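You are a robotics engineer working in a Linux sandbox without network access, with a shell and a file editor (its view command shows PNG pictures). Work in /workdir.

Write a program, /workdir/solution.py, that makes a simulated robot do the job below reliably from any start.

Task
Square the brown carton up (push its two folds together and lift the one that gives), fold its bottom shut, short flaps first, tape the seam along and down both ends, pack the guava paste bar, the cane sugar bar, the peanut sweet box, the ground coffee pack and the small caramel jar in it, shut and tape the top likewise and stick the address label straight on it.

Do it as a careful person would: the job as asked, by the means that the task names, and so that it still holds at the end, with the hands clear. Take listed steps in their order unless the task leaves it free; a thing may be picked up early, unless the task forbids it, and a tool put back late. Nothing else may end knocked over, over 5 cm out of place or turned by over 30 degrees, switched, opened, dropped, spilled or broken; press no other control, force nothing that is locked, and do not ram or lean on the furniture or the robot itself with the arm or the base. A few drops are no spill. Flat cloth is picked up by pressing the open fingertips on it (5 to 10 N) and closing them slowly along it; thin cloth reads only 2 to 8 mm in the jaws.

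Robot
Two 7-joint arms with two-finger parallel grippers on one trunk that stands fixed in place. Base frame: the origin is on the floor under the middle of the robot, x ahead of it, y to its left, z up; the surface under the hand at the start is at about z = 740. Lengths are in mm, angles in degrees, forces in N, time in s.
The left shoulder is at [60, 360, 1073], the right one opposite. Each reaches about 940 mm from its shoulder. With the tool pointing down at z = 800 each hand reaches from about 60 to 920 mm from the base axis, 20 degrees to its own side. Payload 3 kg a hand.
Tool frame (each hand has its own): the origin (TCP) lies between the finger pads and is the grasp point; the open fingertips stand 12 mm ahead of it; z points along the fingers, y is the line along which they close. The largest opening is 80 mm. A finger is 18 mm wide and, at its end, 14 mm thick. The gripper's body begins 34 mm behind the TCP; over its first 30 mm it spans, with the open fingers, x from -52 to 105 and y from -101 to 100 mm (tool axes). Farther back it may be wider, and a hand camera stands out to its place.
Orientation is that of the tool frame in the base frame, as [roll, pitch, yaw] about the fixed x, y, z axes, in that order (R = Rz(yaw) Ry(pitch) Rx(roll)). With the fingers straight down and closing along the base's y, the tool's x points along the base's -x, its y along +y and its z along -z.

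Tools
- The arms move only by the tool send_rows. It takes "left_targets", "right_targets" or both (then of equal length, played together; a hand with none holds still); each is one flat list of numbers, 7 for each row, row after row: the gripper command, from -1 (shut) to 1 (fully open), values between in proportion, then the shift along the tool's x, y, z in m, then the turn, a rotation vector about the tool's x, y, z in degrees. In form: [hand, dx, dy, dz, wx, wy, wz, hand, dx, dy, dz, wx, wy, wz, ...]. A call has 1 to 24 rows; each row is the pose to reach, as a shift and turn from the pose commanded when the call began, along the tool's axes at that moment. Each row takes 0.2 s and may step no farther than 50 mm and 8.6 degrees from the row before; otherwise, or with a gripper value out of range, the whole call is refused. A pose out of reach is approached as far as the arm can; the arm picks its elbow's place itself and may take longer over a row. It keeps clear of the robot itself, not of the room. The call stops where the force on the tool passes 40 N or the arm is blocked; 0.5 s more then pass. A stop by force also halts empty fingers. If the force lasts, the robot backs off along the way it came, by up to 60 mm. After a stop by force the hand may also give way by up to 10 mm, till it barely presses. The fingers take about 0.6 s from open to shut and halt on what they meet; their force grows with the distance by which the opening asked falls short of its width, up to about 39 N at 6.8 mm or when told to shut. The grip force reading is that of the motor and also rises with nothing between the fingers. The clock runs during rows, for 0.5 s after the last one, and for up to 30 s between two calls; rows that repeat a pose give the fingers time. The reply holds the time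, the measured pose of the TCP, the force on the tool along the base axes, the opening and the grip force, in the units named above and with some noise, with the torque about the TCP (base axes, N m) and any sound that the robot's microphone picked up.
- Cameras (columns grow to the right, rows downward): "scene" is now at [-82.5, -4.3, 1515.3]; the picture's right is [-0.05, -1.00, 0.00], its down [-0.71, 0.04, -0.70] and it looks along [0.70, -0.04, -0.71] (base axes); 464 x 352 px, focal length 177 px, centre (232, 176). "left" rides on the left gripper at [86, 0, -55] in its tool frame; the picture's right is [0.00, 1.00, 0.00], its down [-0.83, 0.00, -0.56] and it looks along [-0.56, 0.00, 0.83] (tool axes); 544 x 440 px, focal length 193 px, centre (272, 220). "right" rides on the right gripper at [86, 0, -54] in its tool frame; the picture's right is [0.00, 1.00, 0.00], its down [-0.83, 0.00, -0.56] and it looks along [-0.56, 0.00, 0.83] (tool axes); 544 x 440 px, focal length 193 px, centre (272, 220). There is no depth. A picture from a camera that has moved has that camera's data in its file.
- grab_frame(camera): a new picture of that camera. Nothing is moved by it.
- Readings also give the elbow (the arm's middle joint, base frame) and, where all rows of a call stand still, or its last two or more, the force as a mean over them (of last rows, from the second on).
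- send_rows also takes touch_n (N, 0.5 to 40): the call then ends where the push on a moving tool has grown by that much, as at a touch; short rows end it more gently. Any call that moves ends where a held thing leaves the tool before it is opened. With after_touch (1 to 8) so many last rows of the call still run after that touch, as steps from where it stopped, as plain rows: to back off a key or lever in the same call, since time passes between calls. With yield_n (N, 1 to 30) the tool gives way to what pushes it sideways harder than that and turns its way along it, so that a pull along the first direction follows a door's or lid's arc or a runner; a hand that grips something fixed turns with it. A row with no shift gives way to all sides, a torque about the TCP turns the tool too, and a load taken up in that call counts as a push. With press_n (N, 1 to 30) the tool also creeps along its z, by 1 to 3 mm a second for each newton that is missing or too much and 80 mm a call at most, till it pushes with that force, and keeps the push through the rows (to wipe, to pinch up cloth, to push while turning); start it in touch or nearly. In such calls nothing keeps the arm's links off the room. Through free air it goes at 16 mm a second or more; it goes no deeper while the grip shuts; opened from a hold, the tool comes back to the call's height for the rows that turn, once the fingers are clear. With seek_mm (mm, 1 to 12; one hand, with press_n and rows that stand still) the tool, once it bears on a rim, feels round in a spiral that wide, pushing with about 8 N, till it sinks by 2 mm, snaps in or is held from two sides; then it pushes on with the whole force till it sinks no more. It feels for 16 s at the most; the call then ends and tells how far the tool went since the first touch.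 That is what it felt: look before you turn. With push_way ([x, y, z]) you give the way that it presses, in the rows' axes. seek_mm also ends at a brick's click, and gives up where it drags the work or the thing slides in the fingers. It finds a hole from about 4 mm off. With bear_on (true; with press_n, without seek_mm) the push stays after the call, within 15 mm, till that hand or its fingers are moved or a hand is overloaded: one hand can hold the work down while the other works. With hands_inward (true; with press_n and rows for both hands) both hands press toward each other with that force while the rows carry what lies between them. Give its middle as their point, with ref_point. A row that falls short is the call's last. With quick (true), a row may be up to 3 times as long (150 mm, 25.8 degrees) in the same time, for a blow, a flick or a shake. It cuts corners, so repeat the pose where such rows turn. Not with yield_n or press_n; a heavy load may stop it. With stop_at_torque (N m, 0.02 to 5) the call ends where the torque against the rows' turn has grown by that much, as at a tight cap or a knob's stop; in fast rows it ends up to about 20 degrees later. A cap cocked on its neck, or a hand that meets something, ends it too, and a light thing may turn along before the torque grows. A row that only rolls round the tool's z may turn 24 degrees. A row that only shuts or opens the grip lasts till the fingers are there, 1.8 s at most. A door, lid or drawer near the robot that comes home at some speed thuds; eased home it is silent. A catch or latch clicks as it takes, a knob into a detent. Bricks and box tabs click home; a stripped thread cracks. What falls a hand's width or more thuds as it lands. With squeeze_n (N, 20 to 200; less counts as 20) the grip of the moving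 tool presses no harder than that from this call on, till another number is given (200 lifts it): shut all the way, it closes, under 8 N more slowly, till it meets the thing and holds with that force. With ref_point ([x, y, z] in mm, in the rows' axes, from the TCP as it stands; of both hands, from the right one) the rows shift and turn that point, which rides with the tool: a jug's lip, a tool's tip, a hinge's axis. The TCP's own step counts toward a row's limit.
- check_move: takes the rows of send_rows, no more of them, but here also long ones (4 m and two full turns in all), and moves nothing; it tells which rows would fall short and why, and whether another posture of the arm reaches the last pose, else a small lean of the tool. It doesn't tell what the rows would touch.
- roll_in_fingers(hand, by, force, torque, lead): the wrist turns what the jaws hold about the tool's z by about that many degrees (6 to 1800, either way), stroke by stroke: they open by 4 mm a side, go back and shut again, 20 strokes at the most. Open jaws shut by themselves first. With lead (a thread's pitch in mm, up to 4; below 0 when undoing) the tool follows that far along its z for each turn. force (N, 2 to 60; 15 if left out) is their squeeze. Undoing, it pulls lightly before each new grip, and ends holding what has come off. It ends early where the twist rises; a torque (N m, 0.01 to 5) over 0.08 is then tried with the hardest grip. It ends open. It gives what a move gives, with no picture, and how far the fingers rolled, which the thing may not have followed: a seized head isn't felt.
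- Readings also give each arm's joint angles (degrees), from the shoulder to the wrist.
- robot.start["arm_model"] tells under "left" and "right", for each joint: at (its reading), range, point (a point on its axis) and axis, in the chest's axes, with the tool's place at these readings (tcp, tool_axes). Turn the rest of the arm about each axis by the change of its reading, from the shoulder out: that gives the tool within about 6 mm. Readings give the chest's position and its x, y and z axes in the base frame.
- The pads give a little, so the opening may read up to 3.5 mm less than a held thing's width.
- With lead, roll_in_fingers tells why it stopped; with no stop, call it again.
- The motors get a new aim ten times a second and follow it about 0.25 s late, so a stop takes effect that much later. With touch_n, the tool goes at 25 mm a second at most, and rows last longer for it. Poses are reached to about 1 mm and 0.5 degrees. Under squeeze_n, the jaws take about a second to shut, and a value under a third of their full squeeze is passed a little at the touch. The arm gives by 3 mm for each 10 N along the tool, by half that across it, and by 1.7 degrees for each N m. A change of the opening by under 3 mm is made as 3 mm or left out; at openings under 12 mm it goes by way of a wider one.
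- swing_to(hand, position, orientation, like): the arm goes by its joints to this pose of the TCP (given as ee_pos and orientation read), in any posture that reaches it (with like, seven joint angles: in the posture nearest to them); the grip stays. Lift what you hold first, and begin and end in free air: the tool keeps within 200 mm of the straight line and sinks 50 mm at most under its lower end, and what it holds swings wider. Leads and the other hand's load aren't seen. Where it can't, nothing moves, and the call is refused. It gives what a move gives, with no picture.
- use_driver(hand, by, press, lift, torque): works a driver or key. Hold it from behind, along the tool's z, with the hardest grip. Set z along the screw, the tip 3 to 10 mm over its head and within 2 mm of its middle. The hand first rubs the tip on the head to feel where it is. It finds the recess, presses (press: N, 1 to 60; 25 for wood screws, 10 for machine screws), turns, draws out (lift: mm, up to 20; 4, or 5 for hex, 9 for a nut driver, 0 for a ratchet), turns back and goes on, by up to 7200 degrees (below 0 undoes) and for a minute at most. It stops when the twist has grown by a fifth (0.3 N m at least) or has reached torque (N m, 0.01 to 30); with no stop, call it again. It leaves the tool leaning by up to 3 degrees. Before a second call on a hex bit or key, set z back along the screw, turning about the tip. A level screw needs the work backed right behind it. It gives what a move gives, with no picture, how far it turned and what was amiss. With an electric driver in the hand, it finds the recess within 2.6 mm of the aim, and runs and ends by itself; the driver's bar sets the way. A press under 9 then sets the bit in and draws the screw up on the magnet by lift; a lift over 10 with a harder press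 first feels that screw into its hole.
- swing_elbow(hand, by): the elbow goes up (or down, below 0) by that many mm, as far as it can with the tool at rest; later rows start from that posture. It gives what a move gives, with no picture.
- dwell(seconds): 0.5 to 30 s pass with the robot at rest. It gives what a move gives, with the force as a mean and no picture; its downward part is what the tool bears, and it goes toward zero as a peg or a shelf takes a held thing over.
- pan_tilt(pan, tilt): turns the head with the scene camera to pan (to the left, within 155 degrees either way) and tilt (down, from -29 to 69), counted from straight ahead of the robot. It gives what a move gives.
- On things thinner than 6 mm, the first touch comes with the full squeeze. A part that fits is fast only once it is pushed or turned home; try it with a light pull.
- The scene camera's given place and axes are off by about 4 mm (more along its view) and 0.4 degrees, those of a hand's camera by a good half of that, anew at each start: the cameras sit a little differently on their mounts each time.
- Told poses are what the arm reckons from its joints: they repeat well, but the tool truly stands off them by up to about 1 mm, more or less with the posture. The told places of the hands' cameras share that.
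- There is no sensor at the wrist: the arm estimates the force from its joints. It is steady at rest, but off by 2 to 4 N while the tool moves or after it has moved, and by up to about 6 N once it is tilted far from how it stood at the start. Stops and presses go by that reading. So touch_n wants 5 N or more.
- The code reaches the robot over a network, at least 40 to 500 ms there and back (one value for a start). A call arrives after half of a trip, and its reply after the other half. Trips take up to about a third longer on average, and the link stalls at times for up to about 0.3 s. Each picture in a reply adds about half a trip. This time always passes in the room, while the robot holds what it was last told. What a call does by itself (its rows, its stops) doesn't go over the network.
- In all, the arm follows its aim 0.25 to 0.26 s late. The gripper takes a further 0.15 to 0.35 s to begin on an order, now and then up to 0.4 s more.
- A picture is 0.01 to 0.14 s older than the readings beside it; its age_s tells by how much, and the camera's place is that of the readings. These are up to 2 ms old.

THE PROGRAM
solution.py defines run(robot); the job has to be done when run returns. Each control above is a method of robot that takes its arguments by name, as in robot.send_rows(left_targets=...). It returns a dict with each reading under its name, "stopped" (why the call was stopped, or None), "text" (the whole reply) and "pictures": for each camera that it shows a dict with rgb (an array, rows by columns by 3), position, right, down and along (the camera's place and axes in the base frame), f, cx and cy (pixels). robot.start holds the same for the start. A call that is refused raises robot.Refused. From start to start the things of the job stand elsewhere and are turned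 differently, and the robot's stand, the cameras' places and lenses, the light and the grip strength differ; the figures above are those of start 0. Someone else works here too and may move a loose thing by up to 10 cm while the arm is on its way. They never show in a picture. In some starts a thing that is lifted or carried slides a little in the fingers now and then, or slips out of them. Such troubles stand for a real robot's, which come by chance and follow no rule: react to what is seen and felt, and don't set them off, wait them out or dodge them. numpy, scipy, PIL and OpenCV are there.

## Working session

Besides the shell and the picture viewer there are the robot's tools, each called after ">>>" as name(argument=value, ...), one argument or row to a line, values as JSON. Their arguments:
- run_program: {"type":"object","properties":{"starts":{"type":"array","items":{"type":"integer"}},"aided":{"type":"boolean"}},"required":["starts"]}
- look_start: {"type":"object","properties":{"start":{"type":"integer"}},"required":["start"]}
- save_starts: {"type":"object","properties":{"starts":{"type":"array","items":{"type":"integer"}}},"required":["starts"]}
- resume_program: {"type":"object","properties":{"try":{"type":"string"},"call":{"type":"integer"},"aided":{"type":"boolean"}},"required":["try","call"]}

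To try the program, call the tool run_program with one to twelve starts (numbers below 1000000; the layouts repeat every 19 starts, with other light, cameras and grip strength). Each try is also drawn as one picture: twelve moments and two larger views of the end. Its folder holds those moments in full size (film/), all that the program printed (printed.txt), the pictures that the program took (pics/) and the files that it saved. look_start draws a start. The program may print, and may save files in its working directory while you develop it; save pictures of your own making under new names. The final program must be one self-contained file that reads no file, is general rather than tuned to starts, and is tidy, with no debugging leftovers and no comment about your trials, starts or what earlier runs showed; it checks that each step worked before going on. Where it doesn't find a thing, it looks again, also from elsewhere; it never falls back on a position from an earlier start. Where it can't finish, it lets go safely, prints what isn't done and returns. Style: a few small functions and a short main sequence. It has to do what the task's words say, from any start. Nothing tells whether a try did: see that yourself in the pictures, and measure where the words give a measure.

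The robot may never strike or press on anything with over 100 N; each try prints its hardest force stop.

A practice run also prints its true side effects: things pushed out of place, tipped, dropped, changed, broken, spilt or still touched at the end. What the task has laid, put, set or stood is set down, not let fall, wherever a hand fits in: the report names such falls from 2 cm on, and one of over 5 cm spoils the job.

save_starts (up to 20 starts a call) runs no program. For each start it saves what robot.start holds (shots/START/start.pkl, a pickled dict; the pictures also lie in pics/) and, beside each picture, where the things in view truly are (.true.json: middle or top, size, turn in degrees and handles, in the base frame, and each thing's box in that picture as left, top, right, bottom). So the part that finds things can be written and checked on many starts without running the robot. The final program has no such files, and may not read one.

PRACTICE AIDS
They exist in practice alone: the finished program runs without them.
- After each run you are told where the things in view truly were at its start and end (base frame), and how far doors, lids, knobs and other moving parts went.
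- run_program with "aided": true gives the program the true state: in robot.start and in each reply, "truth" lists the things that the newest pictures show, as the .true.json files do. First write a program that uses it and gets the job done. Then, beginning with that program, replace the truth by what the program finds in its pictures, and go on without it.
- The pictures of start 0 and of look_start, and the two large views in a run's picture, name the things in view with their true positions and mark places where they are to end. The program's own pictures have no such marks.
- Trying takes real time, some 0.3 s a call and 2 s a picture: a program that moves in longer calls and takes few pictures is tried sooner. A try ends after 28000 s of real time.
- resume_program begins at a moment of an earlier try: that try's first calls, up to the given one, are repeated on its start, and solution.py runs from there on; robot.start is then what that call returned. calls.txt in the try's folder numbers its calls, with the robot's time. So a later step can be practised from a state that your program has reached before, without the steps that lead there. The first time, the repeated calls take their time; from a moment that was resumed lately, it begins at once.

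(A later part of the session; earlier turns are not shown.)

View /tmp/v1.png

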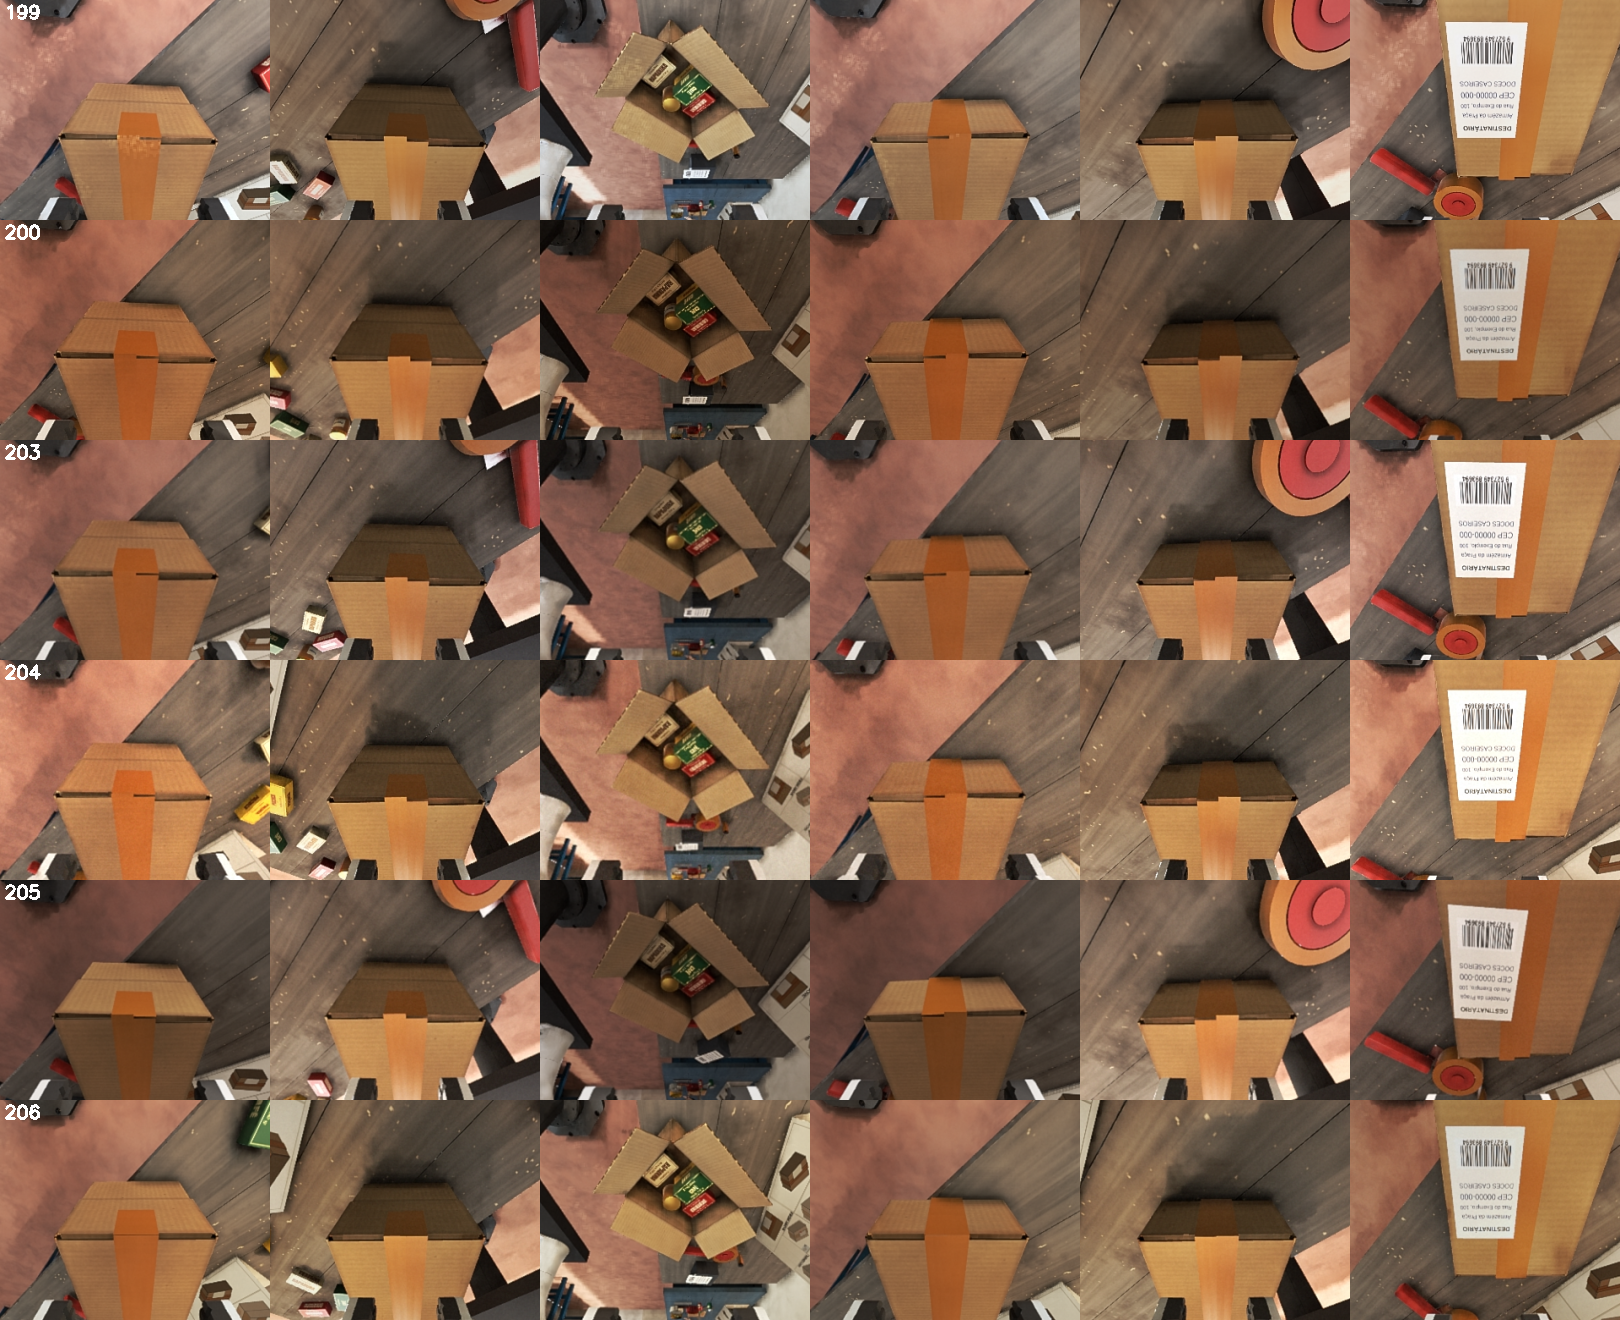

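View /tmp/v2.png

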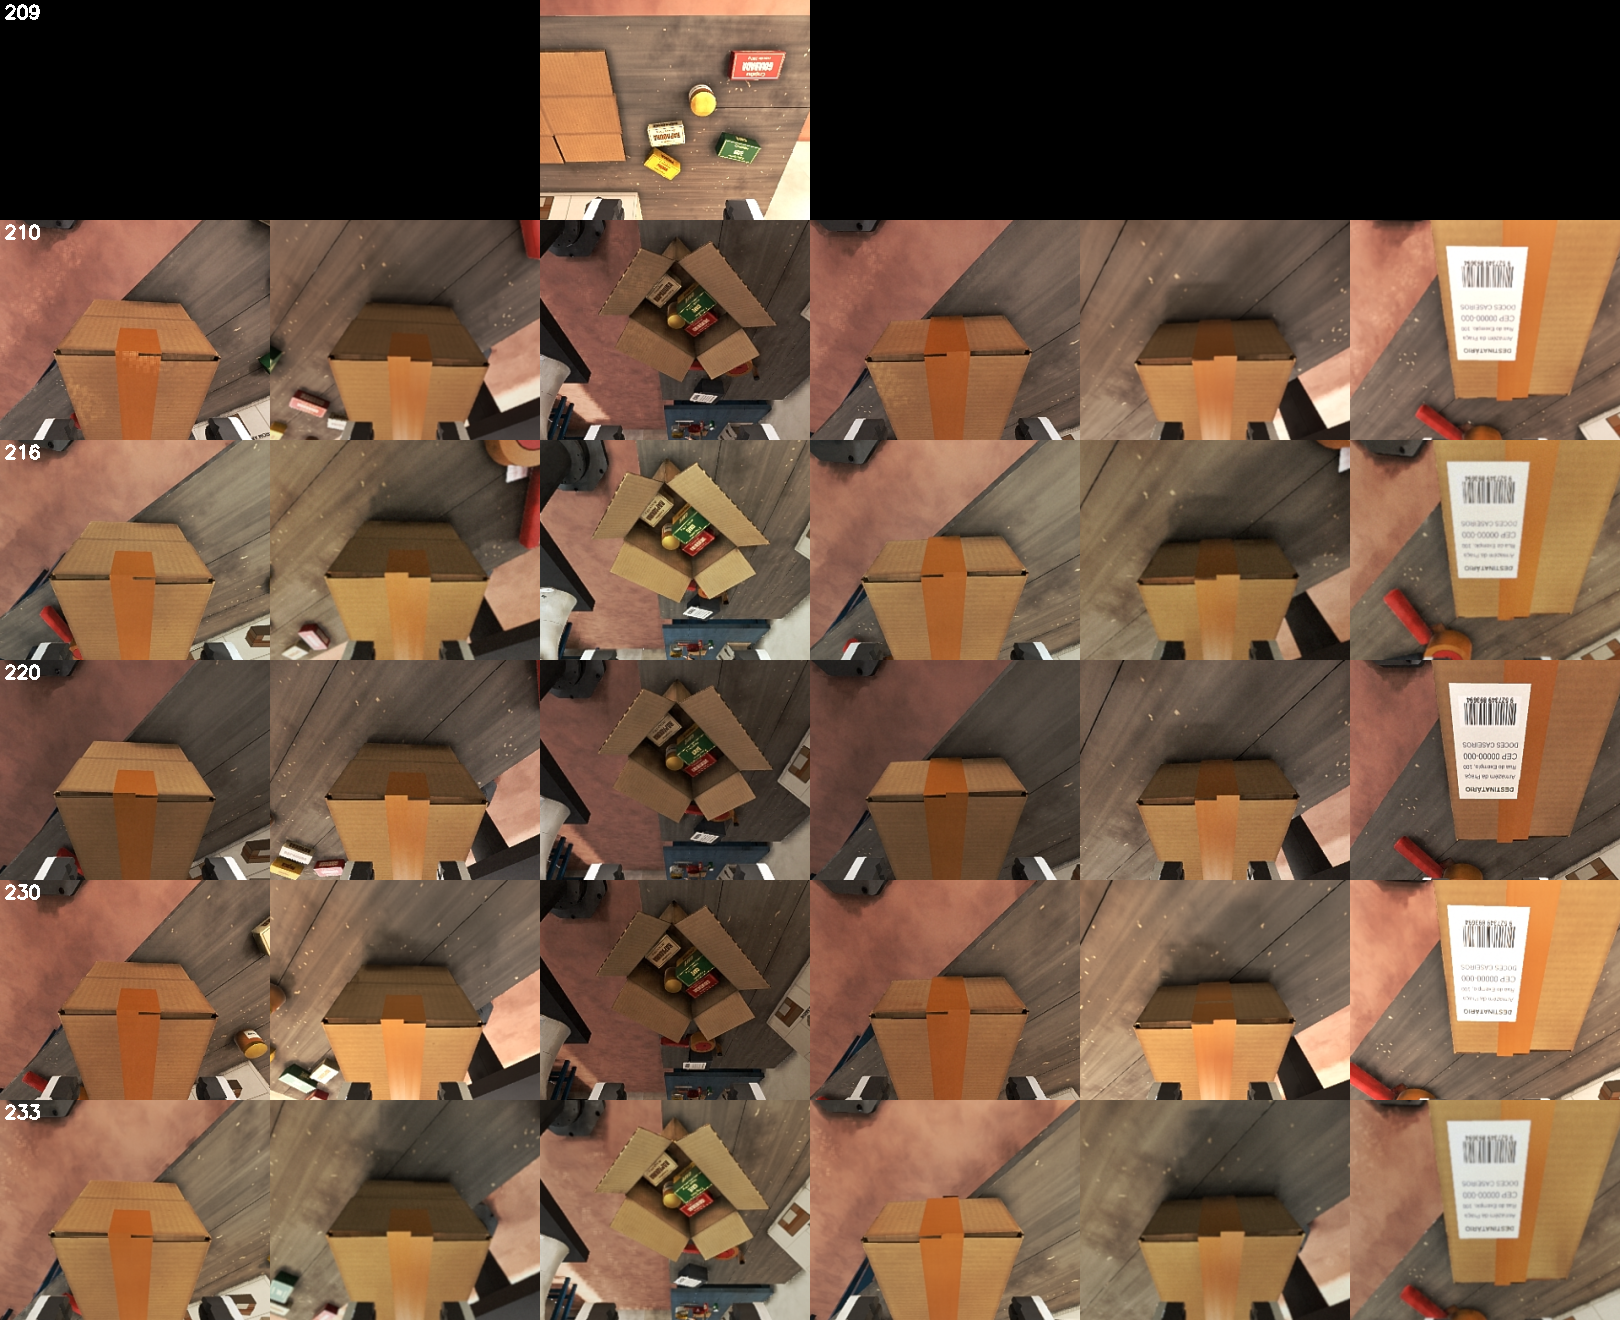

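View /workdir/runs/177_start209/film.png

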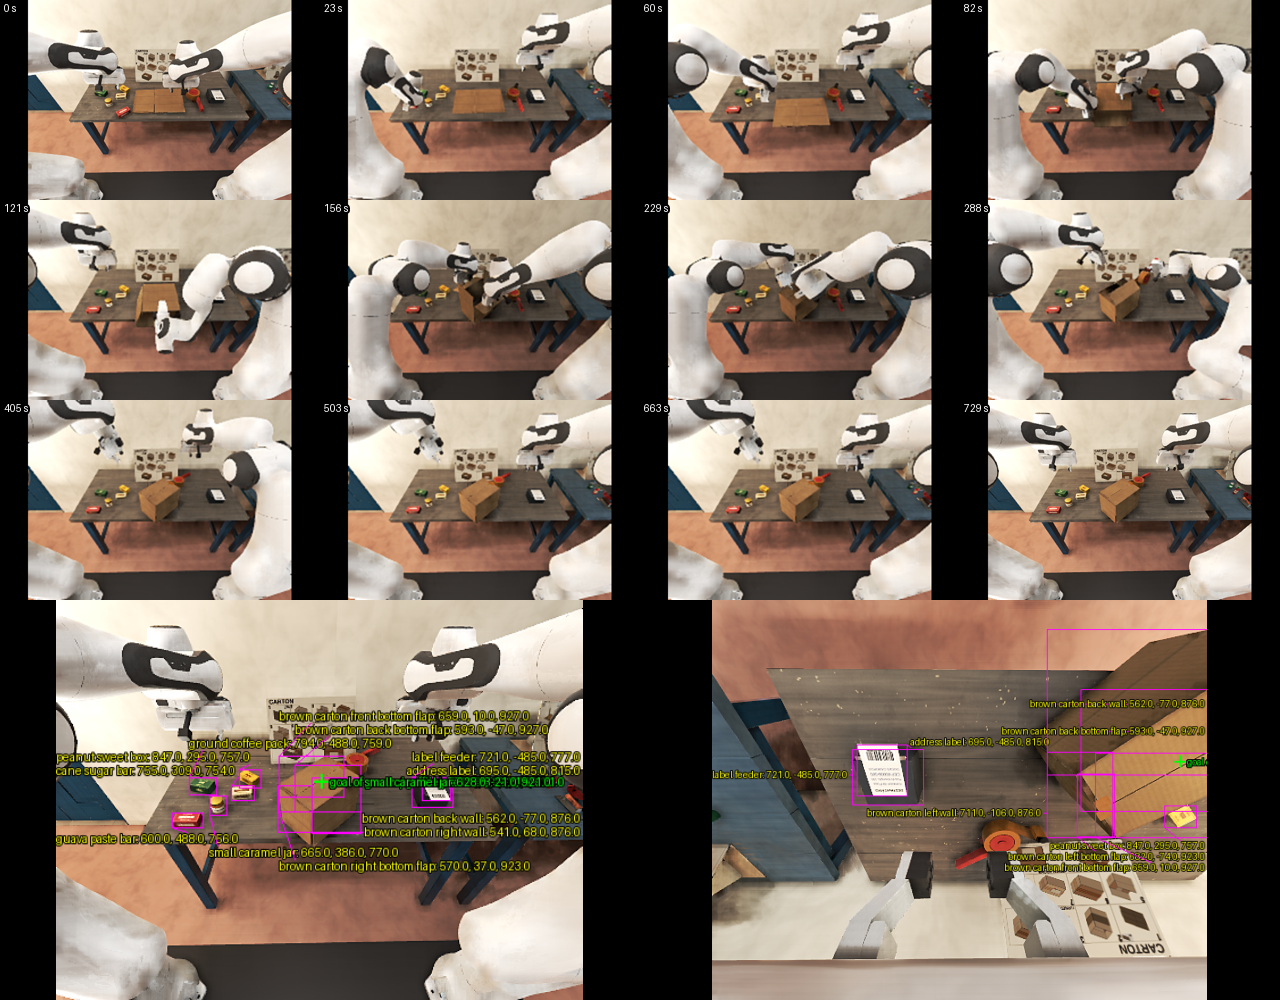

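```bash
cd /workdir/dev && cat ../runs/177_start209/printed.txt | tail -30; wc -l p/*.py; cat p/g_*.py
```

```text
Trouble at 'tape the bottom': it slipped out of the fingers
Trouble at 'tape the bottom': the arm finds no way there
Trouble at 'tape the bottom': the arm finds no way there
Trouble at 'tape the bottom': the arm finds no way there
Trouble at 'tape the bottom': the arm finds no way there
Trouble at 'tape the bottom': the arm finds no way there
Trouble at 'tape the bottom': the arm finds no way there
Trouble at 'tape the bottom': the arm finds no way there
Not done: tape the bottom; turn the carton over; set it straight; spread the long top flaps; spread the short top flaps; pack the guava paste bar; pack the cane sugar bar; pack the peanut sweet box; pack the ground coffee pack; pack the small caramel jar; fold the short top flaps; fold the long top flaps; tape the top; lay the label on it; press the label on; put the gun back
  305 p/a_core.py
  151 p/b_shapes.py
  153 p/c_see.py
  149 p/d_bench.py
  153 p/e_square.py
  108 p/f_flaps.py
  311 p/g_tape.py
   79 p/h_flip.py
  108 p/i_pack.py
   93 p/j_label.py
   66 p/k_main.py
 1676 total
# ---------------------------------------------------------------- the tape

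GRIP, NOSE = 50.0, 233.0
GUN_TO_TOOL = down(X, 26)


def span(point):
    """The level distance from the right shoulder."""
    return np.linalg.norm((point - SHOULDERS["right"])[:2])


def gun_grasp(gun):
    """So pitched that the handle's end rests against the hand and the gun cannot swivel."""
    return gun.at(GRIP, 0, 29), turn(Z, gun.yaw) @ GUN_TO_TOOL, 40


def gun_stand(bench, obstacles, form=GUN_ON_PLATE):
    """The gun by its place, moved and turned just as far as the hand and the arm need to take it."""
    gun = bench.gun_place or bench.things[GUN]
    options = [replace(gun, x=gun.x + dx, y=gun.y + dy, yaw=gun.yaw - turned, form=form)
               for dx, dy, turned in product((0, 40, -40), (0, *range(10, 60, 5), *range(-120, 121, 20)), (0, 12))]

    def clearance(option):
        return min(bench.grasp_room("right", gun_grasp(option), obstacles),
                   gap(np.vstack([skin(b, 30) for b in option.body()]), obstacles) + 12)

    return roomiest(sorted(options, key=gun.distance), clearance, 12)


def hold_gun(bench, grasp, leeway=4):
    bench.take("right", bench.approach("right", GUN, grasp), 22, leeway)
    bench.gun_place = bench.gun_place or bench.things[GUN]


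def shift_gun(bench, goal):
    """Take the gun's handle from above in any way that there is room for, and bring the gun to a goal."""
    def grasp(gun, roll, along, twist, pitch):
        height = gun.form.coloured[0].middle[2] + 16 - (pitch + abs(roll)) / 3
        return gun.at(along, 0, height), down(heading(gun.yaw + twist), pitch, roll), 40 + abs(roll) / 2

    def clearance(style):
        return min(bench.grasp_room("right", way, bench.around(GUN)) for way in (grasp(gun, *style), grasp(goal, 0, *style[1:])))

    gun = bench.things[GUN]
    grips = (GRIP, 20, -20) if gun.form is GUN_ON_PLATE else (38, 10)
    styles = list(product((0, 15, -15, 28, -28), grips, (0, 180), (0, 20, -15, 35)))
    style = roomiest(styles, clearance, 9)
    if arm_room("right", grasp(gun, *style), bench.carton.blocks()) < 2:
        aside = work_spot(bench)
        shift_carton(bench, aside["x"], aside["y"] + 110, aside["yaw"])
        bench.measure_carton()
        style = roomiest(styles, clearance, 9)
    hold_gun(bench, lambda gun: grasp(gun, *style), 4 + abs(style[0]) / 2)
    p, R, _ = grasp(goal, 0, *style[1:])
    if style[0] or goal.distance(bench.things[GUN]) > 70 or cs(goal.yaw - bench.things[GUN].yaw)[0] < 0.9:
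        bench.shift("right", 110 * Z, step=12)
        bench.carry("right", p + 110 * Z, R)
        bench.lower("right", p)
    else:
        bench.move(right=(p + Z, R), step=8, swivel=2)
    bench.grip("right", 40)
    bench.shift("right", 150 * Z)
    bench.things[GUN] = goal


def turn_gun_over(bench):
    """Lift the upset gun by its handle's end until it hangs, and lay it down on its other side."""
    def grasp(gun, twist, pitch):
        return gun.at(-40, 0, 24), down(heading(gun.yaw + twist), pitch), 40

    def clearance(style):
        return bench.grasp_room("right", grasp(bench.things[GUN], *style), bench.around(GUN))

    styles = list(product((0, 180), (0, 20, -10)))
    if max(map(clearance, styles)) < 2:
        shift_gun(bench, gun_stand(bench, bench.around(GUN), GUN_UPSET))
    twist, pitch = roomiest(styles, clearance, 6)
    hold_gun(bench, lambda gun: grasp(gun, twist, pitch))
    p, ahead, stand = bench.aim["right"][0], heading(bench.things[GUN].yaw), gun_stand(bench, bench.around(GUN))
    bench.move(right=[(p + 200 * (1 - c) * ahead + 300 * s * Z,) for c, s in map(cs, range(10, 81, 10))], step=20)
    camera = -heading(stand.yaw + twist)
    bench.carry("right", stand.at(110, 0, 340), down(camera))
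    bench.move(right=[(stand.at(280 - 320 * s, 0, 287 * c + 29 * s + 2), down(camera, -48 * c * cs(twist)[0]))
                      for c, s in map(cs, range(0, 91, 6))], step=15, swivel=4)
    bench.grip("right", 40)
    bench.shift("right", 150 * Z)


def draw_gun_near(bench, by):
    """Draw the gun toward the robot with the fingertips on its roll."""
    body, R = bench.things[GUN].body(), down(X, 8)
    points, p = np.vstack([skin(b, 30) for b in body]), body[1].middle + (-25, 0, 52)
    shift = roomiest([vec(-by, y, 0) for y in (0, 40, -40, 80, -80)],
                     lambda option: gap(points + option, bench.around(GUN)), 10)
    bench.swing("right", *lifted((p, R)))
    bench.move(right=[(p + 30 * Z, R, 0), (p,)], step=15)
    bench.press("right", 15, -Z)
    bench.rub("right", shift, 15, -Z, step=10)
    bench.shift("right", 150 * Z)


def tip_gun_back(bench):
    """Push the roll of the gun that stands on its edge until it tips onto its plate."""
    gun = bench.things[GUN]
    way = gun.at(130, -65, 100), down(heading(gun.yaw - 90)), 0
    high, hover, *_ = grasp_ways(way)
    bench.swing("right", *high, bench.linkage["right"].posture(grasp_ways(way))[0])
    bench.move(right=[(*hover, 0), way], step=20)
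    bench.move(right=(gun.at(130, 45, 100),), step=5)
    bench.shift("right", 150 * Z)


def find_gun(bench):
    """Find the gun, and right it or draw it near if it has fallen badly."""
    def look_again():
        bench.measure_carton(turns=TURNS)
        bench.find(GUN)

    bench.find(GUN)
    if bench.things[GUN].form is GUN_ON_EDGE:
        tip_gun_back(bench)
        look_again()
    roll, handle = (span(bench.things[GUN].at(along, 0, 0)) for along in (130, 0))
    if handle > 800 and roll < min(handle + 60, 880):
        draw_gun_near(bench, handle - 750)
        look_again()
    if bench.things[GUN].form is GUN_UPSET:
        turn_gun_over(bench)
        look_again()
    require(bench.things[GUN].form is GUN_ON_PLATE, "the gun does not lie on its plate")
    return bench.things[GUN]


def lay_out_for_taping(bench):
    """See that the long flaps are in, and that gun and carton lie where both arms can work."""
    gun, stand = find_gun(bench), gun_stand(bench, bench.obstacles(GUN))
    if min(bench.carton.left, bench.carton.right) < 25:
        shut_long_flaps(bench)
    if gun.distance(stand) > 80 or bench.grasp_room("right", gun_grasp(gun), bench.around(GUN)) < 7:
        shift_gun(bench, gun_stand(bench, bench.around(GUN)))
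    carton, spot = bench.carton, work_spot(bench)
    if (np.hypot(carton.x - spot["x"], (carton.y - spot["y"]) / 2) > 18 or abs(carton.yaw - spot["yaw"]) > 5
            or span(carton.at(END + 196, 0, 0)) > 853):
        play = np.clip(spot["yaw"] - carton.yaw, -3, 3)  # by which it lags in the hands
        shift_carton(bench, spot["x"], spot["y"], spot["yaw"] + play)
        bench.measure_carton()


def take_gun(bench):
    hold_gun(bench, gun_grasp)
    bench.shift("right", 30 * Z, step=8)
    bench.shift("right", 90 * Z)


def put_gun_down(bench, gun):
    p, R, _ = gun_grasp(gun)
    bench.move(right=[(vec(*p[:2], bench.carton.at(0, 0, 70)[2]), R), (p + 40 * Z,)])
    bench.lower("right", p - Z)
    require(bench.pose("right")[0][2] < p[2] + 12, "the gun does not get down to the table")
    bench.grip("right", 40)
    bench.shift("right", 230 * Z)
    bench.things[GUN] = gun


def hold_down(bench, u, w, R, height):
    """Keep the long flaps, and the carton with them, down with the left fingertips."""
    carton = bench.carton
    bench.move(left=[(carton.at(u, 150, height + 45), R, 80), (carton.at(u, w, height + 45),), (carton.at(u, w, height),)])
    bench.move(left=(carton.at(u, w, 20),), step=8)
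    bench.press("left", 28, -Z, rows=10, bear_on=True)


def release(bench):
    bench.shift("left", 36 * Z, step=6)
    bench.move(left=(bench.carton.at(-70, 170, 120),))


class Roller:
    """Leads the gun's roller to places (u, z, slant). At slant 0 the gun points down, at 90 back along the seam."""

    def __init__(self, bench):
        self.bench, self.carton, self.offset = bench, bench.carton, vec(NOSE - GRIP, -31, 0)

    def way(self, u, z, slant):
        c, s = cs(slant)
        gun = frame(-self.carton.w, -s * self.carton.u - c * Z)
        return self.carton.at(u, 0, z) - gun @ self.offset, gun @ GUN_TO_TOOL, 0

    def place(self):
        p, R = self.bench.pose("right")
        return p + R @ GUN_TO_TOOL.T @ self.offset - self.carton.at(0, 0, 0)

    def go(self, *places, step=6, **options):
        return self.bench.move(right=[self.way(*place) for place in places], step=step, **options)

    def feel_wall(self, *place):
        require(self.go(place, step=4, touch_n=5), "the roller finds no wall")
        return self.place() @ self.carton.u

    def feel_top(self):
        """Set the roller down on the top, which tells how much farther than thought it stands from the hand."""
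        self.bench.press("right", 10, -Z, rows=7)
        farther = self.place()[2] - 15.5
        self.offset[0] += farther
        return farther

    def along_top(self, u):
        self.bench.rub("right", (self.way(u, 0, -4)[0] - self.bench.aim["right"][0]) * (1, 1, 0), 10, -Z, step=7)
        require(self.bench.width("right") < 25, "the roller has caught")


def bring_gun_round(bench, p, R):
    """Turn the gun while it lies level and low, and only then roll it up: it would tumble far if it fell on its nose."""
    carton = bench.carton
    beside = vec(*carton.at(275, -160, 0)[:2], TABLE + 150)
    bench.move(right=[(beside,), *((beside, turn(Z, yaw) @ GUN_TO_TOOL) for yaw in (-80, carton.yaw - 115))])
    bench.elbow("right", 1400)
    bench.move(right=(vec(*p[:2], TABLE + 210), R))
    bench.elbow_outward("right")
    bench.elbow("right", (bench.last["right_elbow"][2] + SHOULDERS["right"][2]) / 2)


def tape_far_end(bench, roller):
    """Roll up the far wall and hop onto the top. Gives where the roller meets that wall."""
    carton = bench.carton
    low = max(-46, TABLE + 64 - RIMS[carton.stance])
    bring_gun_round(bench, *roller.way(163, low, 60)[:2])
    hold_down(bench, -70, 0, down(-carton.u, -10), 75)
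    roller.go((163, low, 60), step=20)
    bench.sounds.clear()
    for depth in (5.5, 8):
        wall = roller.feel_wall(114, low, 60)
        roller.go(*[(wall - depth, low, 60)] * 2, (wall - depth, -18, 65), (wall - depth, 1, 68))
        if "rip" in bench.sounds:
            break
        roller.go((wall + 12, 1, 68), (wall + 12, low, 60))
    require("rip" in bench.sounds, "the tape has not taken hold")
    roller.go((wall + 2, 2, 68), (wall + 1, 15, 50), (wall - 7, 26, 25), step=12)
    bench.elbow("right", 1110)
    roller.go((wall - 15, 26, 10), step=12)
    bench.elbow("right", 1110)
    roller.go((54 + 0.4 * wall, 26, -4), (54 + 0.4 * wall, 22, -4), step=12)
    return wall - cs(60)[1] * roller.feel_top()


def tape_seam(bench, roller, wall):
    """Roll along the seam. Half way, the left hand gives way and holds the carton at its side instead."""
    carton = bench.carton
    roller.along_top(25)
    release(bench)
    hold_down(bench, -30, 68, down(carton.w, -47), 35)
    roller.along_top(wall + 19)


def tape_near_end(bench, roller, wall):
    """Hop round the edge, roll down the near wall and tip the blade into the tape."""
    carton = bench.carton
    roller.go((wall + 15, 19, -4), (wall - 1, 17, -35), (wall - 9, 6, -58), (wall - 9, -3, -80), step=12)
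    roller.go(*[(wall + 9, -3, -80)] * 3, (wall + 9, -41, -80), step=4)
    bench.sounds.clear()
    roller.go((wall + 5, -41, -55), (wall + 4, -41, -43))
    for depth in range(7, 24, 4):
        if "snap" not in bench.sounds:
            roller.go((wall + depth, -41, -43))
    roller.go((wall - 15, -41, -55))
    bench.move(right=[roller.way(wall - 20, 50, -70), (carton.at(-130, -130, 100), turn(Z, carton.yaw) @ GUN_TO_TOOL)])
    release(bench)


def taped(views, carton, u, z):
    """The share of these places along the seam that some view shows in a deeper colour than the card beside them."""
    points = np.array([[carton.at(*place) for place in np.broadcast(u, w, z)] for w in (-10, 10, -48, 48)])
    depths = [view.sample(view.tints[..., 0] + view.tints[..., 1], points) for view in views]
    return np.any([depth[:2].min(0) > depth[2:].max(0) + 0.1 for depth in depths], axis=0).mean()


def check_tape(bench):
    """Look from all four sides, since the tape's gloss hides it from some."""
    carton = bench.measure_carton(near=90, far=90, left=90, right=90)
    views = [bench.view(hand) for hand in SIDES]
    for hand, side in SIDES.items():
        bench.swing(hand, carton.at(-side * 130, 0, 100), down(-side * carton.u, -5))
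        views.append(bench.view(hand))
        require(taped(views[-1:], carton, -side * (END + 2), steps(-14, -34, 2)) > 0.8, "an end is not taped")
    require(taped(views, carton, steps(-108, 108, 6), 3) > 0.94, "the seam is not taped")


def tape_shut(bench):
    lay_out_for_taping(bench)
    bench.swing("left", bench.carton.at(-70, 150, 170), down(-bench.carton.u, -10))
    take_gun(bench)
    roller = Roller(bench)
    wall = tape_far_end(bench, roller) - 2 * END - 27
    tape_seam(bench, roller, wall)
    tape_near_end(bench, roller, wall)
    stand = gun_stand(bench, bench.around(GUN))
    try:
        put_gun_down(bench, stand)
    except Failed:
        let_go(bench)
        attempt(bench, "put the gun down", partial(return_gun, goal=stand))
    check_tape(bench)


def return_gun(bench, goal=None):
    """Bring the gun back to its place if it has strayed or fallen."""
    gun, goal = find_gun(bench), goal or bench.gun_place
    if bench.fallen or max(np.linalg.norm(goal.at(along, 0, 0) - gun.at(along, 0, 0)) for along in (0, 130)) > 30:
        shift_gun(bench, goal)
```

```bash
cd /workdir/dev && cat p/a_core.py
```

```text
"""Make up a carton, pack it, tape it shut and label it with a two-armed robot.

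Lengths are in mm, angles in degrees and forces in N, in the robot's base frame.
A way point is (position, rotation, jaw opening); a None or missing entry stays as it is.
"""
from collections import namedtuple
from contextlib import suppress
from dataclasses import dataclass, replace
from functools import partial
from itertools import product

import cv2
import numpy as np
from scipy.ndimage import binary_erosion, binary_fill_holes
from scipy.spatial.transform import Rotation

X, Y, Z = np.eye(3)
TABLE = 740.0
SIDES = {"left": 1, "right": -1}
SHOULDERS = {hand: np.array([60.0, 360 * side, 1073]) for hand, side in SIDES.items()}
RESTS = {hand: np.array([620.0, 330 * side, 1100]) for hand, side in SIDES.items()}


class Failed(Exception):
    """A step did not work."""


def require(condition, complaint):
    if not condition:
        raise Failed(complaint)


# ---------------------------------------------------------------- geometry

def vec(*values):
    return np.array(values, float)


def unit(v):
    return v / np.linalg.norm(v)


def cs(angle):
    return np.cos(np.radians(angle)), np.sin(np.radians(angle))


def heading(yaw):
    return vec(*cs(yaw), 0)


def bearing(v):
    return np.degrees(np.arctan2(v[1], v[0]))


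def turn(axis, angle):
    return cv2.Rodrigues(axis * np.radians(angle))[0]


def frame(z, x):
    """Axes with that z, and x as near to the given one as it can be."""
    z = unit(z)
    x = unit(x - z * (x @ z))
    return np.column_stack([x, np.cross(z, x), z])


def down(camera, pitch=0.0, roll=0.0):
    """Fingers down, the camera toward a level direction and raised by pitch."""
    c, s = cs(pitch)
    return turn(camera, roll) @ frame(s * camera - c * Z, camera)


def raised(point, height):
    return (point[0] + height * Z, *point[1:])


def steps(start, end, step):
    return np.linspace(start, end, int(np.ceil(abs(end - start) / step)) + 1)


def roomiest(options, clearance, enough):
    """The first option that leaves room enough, else the one that leaves most."""
    tried = []
    for option in options:
        tried.append((clearance(option), option))
        if tried[-1][0] >= enough:
            break
    return max(tried, key=lambda result: result[0])[1]


# ---------------------------------------------------------------- the arms

def nearer(hand, point):
    return point - 40 * unit((point - SHOULDERS[hand]) * (1, 1, 0))


class Linkage:
    """An arm's joints, after the robot's own model of them."""

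    def __init__(self, start, hand):
        model, chest = start["arm_model"][hand], vec(*start["chest position"])
        self.hand, self.zero, self.axes = hand, vec(*model["at"]), np.array(model["axis"], float)
        self.points, self.tcp, self.tool = model["point"] + chest, model["tcp"] + chest, np.transpose(model["tool_axes"])
        self.low, self.high = np.transpose(model["range"])
        self.low[3] = 37  # the elbow is as good as stretched there
        self.low[4], self.high[4] = -105, 105  # farther on, the wrist has flipped over

    def forward(self, angles):
        """The tool's pose, and how each joint moves it."""
        R, shift, points, axes = np.eye(3), np.zeros(3), [], []
        for point, axis, angle in zip(self.points, self.axes, angles - self.zero):
            points.append(R @ point + shift)
            axes.append(R @ axis)
            R = turn(axes[-1], angle) @ R
            shift = points[-1] - R @ point
        p = R @ self.tcp + shift
        return p, R @ self.tool, np.vstack([np.cross(axes, p - points).T / 300, np.transpose(axes)])

    def reach(self, angles, p, R):
        """Joint angles near the given ones that give a pose, and how far they keep from their ends and a straight wrist."""
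        for _ in range(20):
            there, axes, jacobian = self.forward(angles)
            error = np.r_[(p - there) / 300, cv2.Rodrigues(R @ axes.T)[0].ravel()]
            if np.linalg.norm(error) < 0.004:
                return angles, min(*(angles - self.low), *(self.high - angles), 8 + abs(angles[5]))
            push = np.linalg.solve(jacobian @ jacobian.T + 0.001 * np.eye(6), error)
            angles = angles + np.degrees(jacobian.T @ push) * min(1, 0.4 / np.linalg.norm(error))
        return angles, -90

    def usual(self, p, R, swivel=0):
        """Roughly the joint angles for a pose with the elbow up, or swivelled aside."""
        azimuth = -SIDES[self.hand] * bearing(p - 200 * R[:, 2] - SHOULDERS[self.hand])
        last = azimuth + SIDES[self.hand] * bearing(-R[:, 0])
        return vec(azimuth - 0.7 * swivel, 25, swivel, 105, 0, 60, (last + 225) % 360 - 225)

    def posture(self, ways):
        """The joint angles in which to begin these way points, and how far they then keep from their ends."""
        def trial(swivel):
            results = [(self.usual(*ways[0][:2], swivel), 90)]
            for way in ways:
                results.append(self.reach(results[-1][0], *way[:2]))
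            return results[1][0], min(margin for _, margin in results)

        return roomiest(map(trial, (0, 35, -35)), lambda result: result[1], 20)


class Arms:
    """Leads the hands through way points and keeps the newest readings."""

    def __init__(self, robot):
        self.robot, self.last, self.sounds, self.fallen = robot, robot.start, [], False
        self.linkage = {hand: Linkage(robot.start, hand) for hand in SIDES}
        self.aim = {hand: (*self.pose(hand), 0 if self.last[hand + "_finger_force"] > 8
                           else self.width(hand)) for hand in SIDES}

    def pose(self, hand):
        angles = self.last[hand + "_orientation"]
        return (vec(*self.last[hand + "_ee_pos"]),
                Rotation.from_euler("xyz", angles, degrees=True).as_matrix())

    def force(self, hand):
        return vec(*self.last[hand + "_force"])

    def width(self, hand):
        return min(80.0, self.last[hand + "_width"])

    def call(self, tool, hands, **arguments):
        """Use a tool that moves. True if it ended at a touch that was asked for."""
        self.last = getattr(self.robot, tool)(**arguments)
        text, stopped = self.last["text"], self.last["stopped"] or ""
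        for line in text.splitlines():
            if line.startswith("heard:"):
                self.sounds += line[6:].replace(",", " ").split()
        for hand in hands:
            self.aim[hand] = (*self.pose(hand), self.aim[hand][2])
        if "left the tool" in stopped:
            self.fallen = True
            raise Failed("it slipped out of the fingers")
        if "as much as was asked" in stopped:
            return True
        require(not stopped, stopped)
        return False

    def play(self, paths, **options):
        """Send way points, one for each row, as one call."""
        before = dict(self.aim)
        for hand, path in paths.items():
            origin, axes, _ = before[hand]
            options[hand + "_targets"] = [round(float(value), 6) for p, R, opening in path for value in (
                opening / 40 - 1, *axes.T @ (p - origin) / 1000,
                *Rotation.from_matrix(axes.T @ R).as_rotvec(degrees=True))]
            self.aim[hand] = path[-1]
        if self.call("send_rows", paths, **options):
            return True
        for hand, path in paths.items():
            p, R, opening = path[-1]
            (there, axes), force = self.pose(hand), self.force(hand)
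            if "out of reach" in self.last["text"]:
                require(np.linalg.norm(there - p) < 8 and np.trace(axes.T @ R) > 2.995, "a pose was out of reach")
            elif "press_n" in options:
                way = before[hand][1] @ options.get("push_way", Z)
                self.aim[hand] = (there + way * max(0, -force @ way) / 2.7, R, opening)
            elif np.linalg.norm(there - p) < 15 and (
                    np.linalg.norm(p - before[hand][0]) < 60 or np.linalg.norm(force) > 5):
                self.aim[hand] = path[-1]
        return False

    def move(self, left=None, right=None, step=35.0, swivel=7.5, **options):
        """Go through way points in straight lines, step and swivel being the most for a row."""
        goals = {hand: way if isinstance(way, list) else [way]
                 for hand, way in (("left", left), ("right", right)) if way is not None}
        paths = {hand: [self.aim[hand]] for hand in goals}
        for i in range(max(map(len, goals.values()))):
            legs = {}
            for hand, way in goals.items():
                start, given = paths[hand][-1], (*way[min(i, len(way) - 1)], None, None)
                p, R, opening = (old if new is None else new for old, new in zip(start, given))
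                legs[hand] = (start, p - start[0], Rotation.from_matrix(start[1].T @ R).as_rotvec(), opening)
            rows = int(np.ceil(max(max(1, np.linalg.norm(shift) / step, np.degrees(np.linalg.norm(spin)) / swivel)
                                   for _, shift, spin, _ in legs.values()) - 1e-6))
            for (hand, (start, shift, spin, opening)), k in product(legs.items(), np.arange(1, rows + 1) / rows):
                paths[hand].append((start[0] + k * shift, start[1] @ Rotation.from_rotvec(k * spin).as_matrix(), opening))
        return any(self.play({hand: path[i:i + 24] for hand, path in paths.items()}, **options)
                   for i in range(1, len(paths[hand]), 24))

    def shift(self, hand, by, **options):
        return self.move(**{hand: (self.aim[hand][0] + by,)}, **options)

    def grip(self, hand, opening):
        self.move(**{hand: [(None, None, opening)] * 5})

    def press(self, hand, force, way, rows=8, **options):
        """Creep along a direction until the hand pushes with that force."""
        self.move(**{hand: [self.aim[hand]] * rows}, **self.pushing(hand, force, way), **options)

    def rub(self, hand, by, force, way, **options):
        """Shift the hand while it pushes along another direction."""
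        self.shift(hand, by, **self.pushing(hand, force, way), **options)

    def pushing(self, hand, force, way):
        return dict(press_n=force, push_way=(self.aim[hand][1].T @ way).tolist())

    def withdraw(self, hand):
        """Go up and over to the hand's own side, as far as the arm gets without turning the hand."""
        p = self.aim[hand][0]
        height = np.clip(p[2] + 100, 1080, max(1200, p[2]))
        for place in (nearer(hand, p) if p[2] > 900 else p, RESTS[hand]):
            with suppress(Failed):
                self.move(**{hand: (vec(*place[:2], height),)}, step=20)

    def swing(self, hand, position, rotation, like=None):
        """Go by the joints to a pose in free air or to just short of it, if need be by way of the hand's resting place."""
        def go(p, R, posture):
            with suppress(self.robot.Refused):
                self.call("swing_to", [hand], hand=hand, position=p.tolist(), like=[*map(float, posture)],
                          orientation=Rotation.from_matrix(R).as_euler("xyz", degrees=True).tolist())
                return True

        def arrive():
            return go(position, rotation, like) or go(nearer(hand, position), rotation, like)

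        linkage = self.linkage[hand]
        like = linkage.usual(position, rotation) if like is None else like
        if not arrive():
            self.withdraw(hand)
            now, rest = vec(*self.last[hand + "_joint angles"]), linkage.posture([(RESTS[hand], down(-X))])[0]
            for angles in np.linspace(now, rest, 2 + int(abs(now - rest).max() / 70))[1:]:
                (x, y, z), R, _ = linkage.forward(angles)
                go(vec(x, y, max(z, 1050)), R, angles)
            require(arrive(), "the arm finds no way there")

    def carry(self, hand, position, rotation):
        """Go to a pose in a straight line if the joints allow it, else up and round by the joints."""
        p, R, _ = self.aim[hand]
        angles, spin = vec(*self.last[hand + "_joint angles"]), cv2.Rodrigues(R.T @ rotation)[0]
        for k in np.linspace(0, 1, 9)[1:]:
            angles, margin = self.linkage[hand].reach(angles, p + k * (position - p), R @ cv2.Rodrigues(k * spin)[0])
            if margin < 8:
                self.move(**{hand: lifted(self.aim[hand])})
                self.swing(hand, position + 120 * Z, rotation)
                break
        self.move(**{hand: (position, rotation)})

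    def lower(self, hand, position):
        """Go down to a place, or until the load stands on something."""
        for _ in range(4):
            height = self.aim[hand][0][2]
            if not self.move(**{hand: (position,)}, step=5, touch_n=10) or self.aim[hand][0][2] > height - 3:
                return

    def elbow(self, hand, height):
        self.call("swing_elbow", [], hand=hand, by=float(height - self.last[hand + "_elbow"][2]))

    def elbow_outward(self, hand):
        """Bring an elbow from the inner side over the top, in swings so short that the tool stays in place."""
        p, R, _ = self.aim[hand]
        for _ in range(8):
            angles = vec(*self.last[hand + "_joint angles"])
            if angles[2] < 25:
                self.swing(hand, p, R, self.linkage[hand].reach(angles + (-12, 0, 18, 0, 0, 0, 0), p, R)[0])

    def park(self, *hands):
        for hand in hands or SIDES:
            self.swing(hand, RESTS[hand], down(-X))
```

```bash
cd /workdir/dev && cat p/d_bench.py p/k_main.py; ./cl.sh 177_209 175 250 | cut -c1-220 | tail -80
```

```text
# ---------------------------------------------------------------- finding things

# Where to look from (y toward the hand's own side), and how far to tilt the hand.
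LOOKOUTS = ((620, 330, 1100, 0), (700, 480, 1060, 0), (800, 260, 1100, 12), (560, 100, 1200, 0))
TURNS = (-25, 25, -50, 50)  # by which a pushed carton may have turned


def fit_thing(view, name, guess):
    return fit([view], name, guess, x=8, y=8, yaw=0 if name == JAR else 6)


def spot(view, name, hidden):
    """The thing as it lies in a view, in the form that accounts for most of its colour, or None."""
    def best(form):
        found, tried = [(1.15, None)], []
        while len(found) < 4 and found[-1][0] < 1.45:
            guess, score = search(view, name, form, yaws, hidden + tried, view.picture["position"][0] + 440)
            thing, share = fit_thing(view, name, guess)
            likely = score > 0.35 and share > 0.65 and view.shows(name, thing.blocks())
            found.append((likely * (score + share), thing))
            tried += guess.blocks()
        return max(found, key=lambda result: result[0])[1]

    yaws = {JAR: [0], LABEL: range(-60, 61, 10), GUN: range(-180, 180, 10)}.get(name, range(-90, 90, 10))
    return max(filter(None, map(best, FORMS[name])), key=partial(view.covered, name), default=None)


def lifted(way, height=960):
    """A way point above a grasp, high enough to clear the flaps and near enough to be reached."""
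    (x, y, z), R, *_ = way
    return vec(min(x, 800), y, max(z, height)), R


def grasp_ways(way):
    """From high above to the grasp, and up again."""
    p, R, _ = way
    return [(p - 130 * R[:, 2] + 90 * Z, R), (p - 130 * R[:, 2], R), (p, R), (p + 40 * Z, R), lifted(way)]


def arm_room(hand, way, obstacles):
    """How far the hand, on its way in to a grasp, and the bulge on the forearm's left side keep from obstacles."""
    p, R, opening = way
    ahead = unit((p - SHOULDERS[hand]) * (1, 1, 0))
    bulge = p - 207 * R[:, 2] - 88 * ahead + 80 * np.cross(Z, ahead)
    return min(room([(p - back * R[:, 2], R, opening) for back in (0, 60, 130)], obstacles),
               gap(bulge[None], obstacles) - 55)


class Bench(Arms):
    """The arms, with what their cameras have found on the table."""

    def __init__(self, robot):
        super().__init__(robot)
        self.things, self.carton, self.gun_place, self.taken = {}, None, None, None

    def view(self, hand):
        return View(self.robot.grab_frame(camera=hand)["pictures"][hand])

    def lookouts(self, *hands):
        """Views of the table from one place after another."""
        for x, y, z, tilt in LOOKOUTS:
            for hand in hands:
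                place = vec(x, SIDES[hand] * max(y, 200 * (len(hands) - 1)), z)
                if np.linalg.norm(self.aim[hand][0] - place) > 5:
                    self.swing(hand, place, down(-X, -tilt))
            yield [self.view(hand) for hand in hands]

    def obstacles(self, *but):
        return [b for name, thing in self.things.items() if name not in but for b in thing.body()]

    def find(self, *names):
        """Look for things that lie on one side of the table."""
        missing = list(names)
        for (view,) in self.lookouts("left" if names[0] in GOODS else "right"):
            for name in list(missing):
                thing = spot(view, name, self.carton.blocks() + self.obstacles(*missing))
                if thing:
                    self.things[name] = thing
                    missing.remove(name)
            if not missing:
                return
        raise Failed("not to be seen: " + ", ".join(missing))

    def around(self, name):
        return self.obstacles(name) + self.carton.blocks()

    def grasp_room(self, hand, way, obstacles, ease=2.0):
        """The room that the arm has at a grasp, or its joints (at ease mm a degree) where that is less."""
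        free = arm_room(hand, way, [*obstacles, TABLE_TOP])
        if free < -10:
            return free - 50
        margin = self.linkage[hand].posture(grasp_ways(way))[1] - 5
        return min(free, 2 * margin, ease * margin)

    def approach(self, hand, name, grasp, like=None):
        """Hover before a thing, seeing that it still lies there. Gives the way point that grasps it."""
        for _ in range(4):
            before = self.things[name]
            way = grasp(before)
            high, hover, *_ = grasp_ways(way)
            self.swing(hand, *high, like or self.linkage[hand].posture(grasp_ways(way))[0])
            self.move(**{hand: (*hover, way[2])})
            self.things[name], share = fit_thing(self.view(hand), name, before)
            if share < 0.72:
                self.shift(hand, 90 * Z)
                self.find(name)
            elif before.distance(self.things[name]) < 12:
                return grasp(self.things[name])
        raise Failed(f"the {name} does not stay in its place")

    def take(self, hand, way, width, leeway=4):
        """Move in, shut the fingers and see that something of that width is between them."""
        p, R, opening = way
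        self.move(**{hand: (p - 40 * R[:, 2], R, opening)})
        require(not self.move(**{hand: way}, step=5, touch_n=14), "something is in the way of the fingers")
        self.grip(hand, 0)
        if abs(self.width(hand) + 1 - width) > leeway:
            self.grip(hand, opening)
            raise Failed("the fingers have missed")
        self.taken, self.fallen = way, False

    def find_flat_carton(self):
        for views in self.lookouts(*SIDES):
            guess = max((search(view, "card", Form(bar(272, 412, 12)), range(-30, 31, 10)) for view in views),
                        key=lambda result: result[1])[0]
            self.carton, share = fit(views, "card", Carton(guess.x, guess.y, guess.yaw, "lying", 2), x=16, y=16, yaw=6)
            if share > 0.9:
                return self.carton
        raise Failed("the carton is not to be seen")

    def measure_carton(self, turns=(), **expected):
        """Look at the carton from both sides, allowing that it has turned or that a flap has stayed behind."""
        before, pose = self.carton, dict(x=12, y=12, yaw=6, corner=8)
        bends = {} if before.stance == "lying" else dict(near=16, far=16, left=16, right=16)
        for height in (1190, 1250):
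            for hand, side in SIDES.items():
                self.swing(hand, vec(600, before.y + 220 * side, height), down(side * Y, -22))
            views = [self.view(hand) for hand in SIDES]
            guess = fit(views, "card", replace(before, **expected), **pose)[0] if expected else before
            turned = [replace(guess, yaw=guess.yaw + angle) for angle in turns]
            stayed = [replace(guess, **{flap: getattr(before, flap)}) for flap in expected
                      if expected[flap] * getattr(before, flap) < -100]
            seen, share = fit(views, "card", guess, *turned, *stayed, **pose, **bends)
            if share > 0.88:
                self.carton = seen
                return seen
        raise Failed("the carton does not look as it should")


# ---------------------------------------------------------------- the job

def survey(bench):
    bench.park()
    bench.find_flat_carton()
    bench.find(GUN, LABEL)
    bench.find(*GOODS)


def let_go(bench):
    """Put what a hand still holds back where it was taken, and bring both hands up and away."""
    for hand in ("right", "left"):
        p, R = bench.pose(hand)
        bench.aim[hand] = (p, R, bench.aim[hand][2])
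        holds = bench.aim[hand][2] == 0 and bench.width(hand) > 15
        if not holds:
            bench.grip(hand, max(bench.aim[hand][2], 30))
        with suppress(Failed):
            bench.shift(hand, 40 * Z, step=6)
        bench.withdraw(hand)
        if holds:
            p, R, opening = bench.taken
            bench.carry(hand, *lifted(bench.taken, 1080))
            bench.move(**{hand: (p + 30 * Z,)})
            bench.lower(hand, p)
            bench.grip(hand, opening)
            bench.shift(hand, 230 * Z)
        bench.park(hand)


def attempt(bench, title, step):
    """Do a step, and after trouble look at the carton afresh and do it again. True once it is done."""
    for tries in range(8):
        try:
            if tries:
                let_go(bench)
                if bench.carton and bench.carton.stance != "lying":
                    bench.measure_carton(turns=TURNS)
            step(bench)
            return True
        except (Failed, bench.robot.Refused) as trouble:
            print(f"Trouble at '{title}': {trouble}")
    return False


STEPS = [("find the things", survey), ("make room", make_room),
         ("square the carton up", square_up), ("stand it bottom up", stand_up),
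         ("spread the long bottom flaps", spread_long_flaps), ("fold the short bottom flaps", shut_short_flaps),
         ("fold the long bottom flaps", shut_long_flaps), ("tape the bottom", tape_shut),
         ("turn the carton over", turn_over), ("set it straight", move_to_work_spot),
         ("spread the long top flaps", spread_long_flaps), ("spread the short top flaps", spread_short_flaps),
         *((f"pack the {name}", partial(pack, name=name)) for name in SLOTS),
         ("fold the short top flaps", shut_short_flaps), ("fold the long top flaps", shut_long_flaps),
         ("tape the top", tape_shut), ("lay the label on it", place_label), ("press the label on", press_label_on),
         ("put the gun back", return_gun), ("clear the hands", Bench.park)]


def run(robot):
    bench = Bench(robot)
    for number, (title, step) in enumerate(STEPS):
        if not attempt(bench, title, step):
            print("Not done: " + "; ".join(title for title, _ in STEPS[number:-1]))
            attempt(bench, "let go", let_go)
            return


175:r(371) 176:r(373) 177:r(375) 178:r(376) 179:SW(377) 180:r(378) 181:r(380) 182:r(381) 183:r(383) 184:SW(386) 185:SW(389) 186:SW(392) 187:PIC(392) 188:PIC(392) 189:SW(397) 190:PIC(397) 191:SW(400) 192:PIC(400) 193:SW(4
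```

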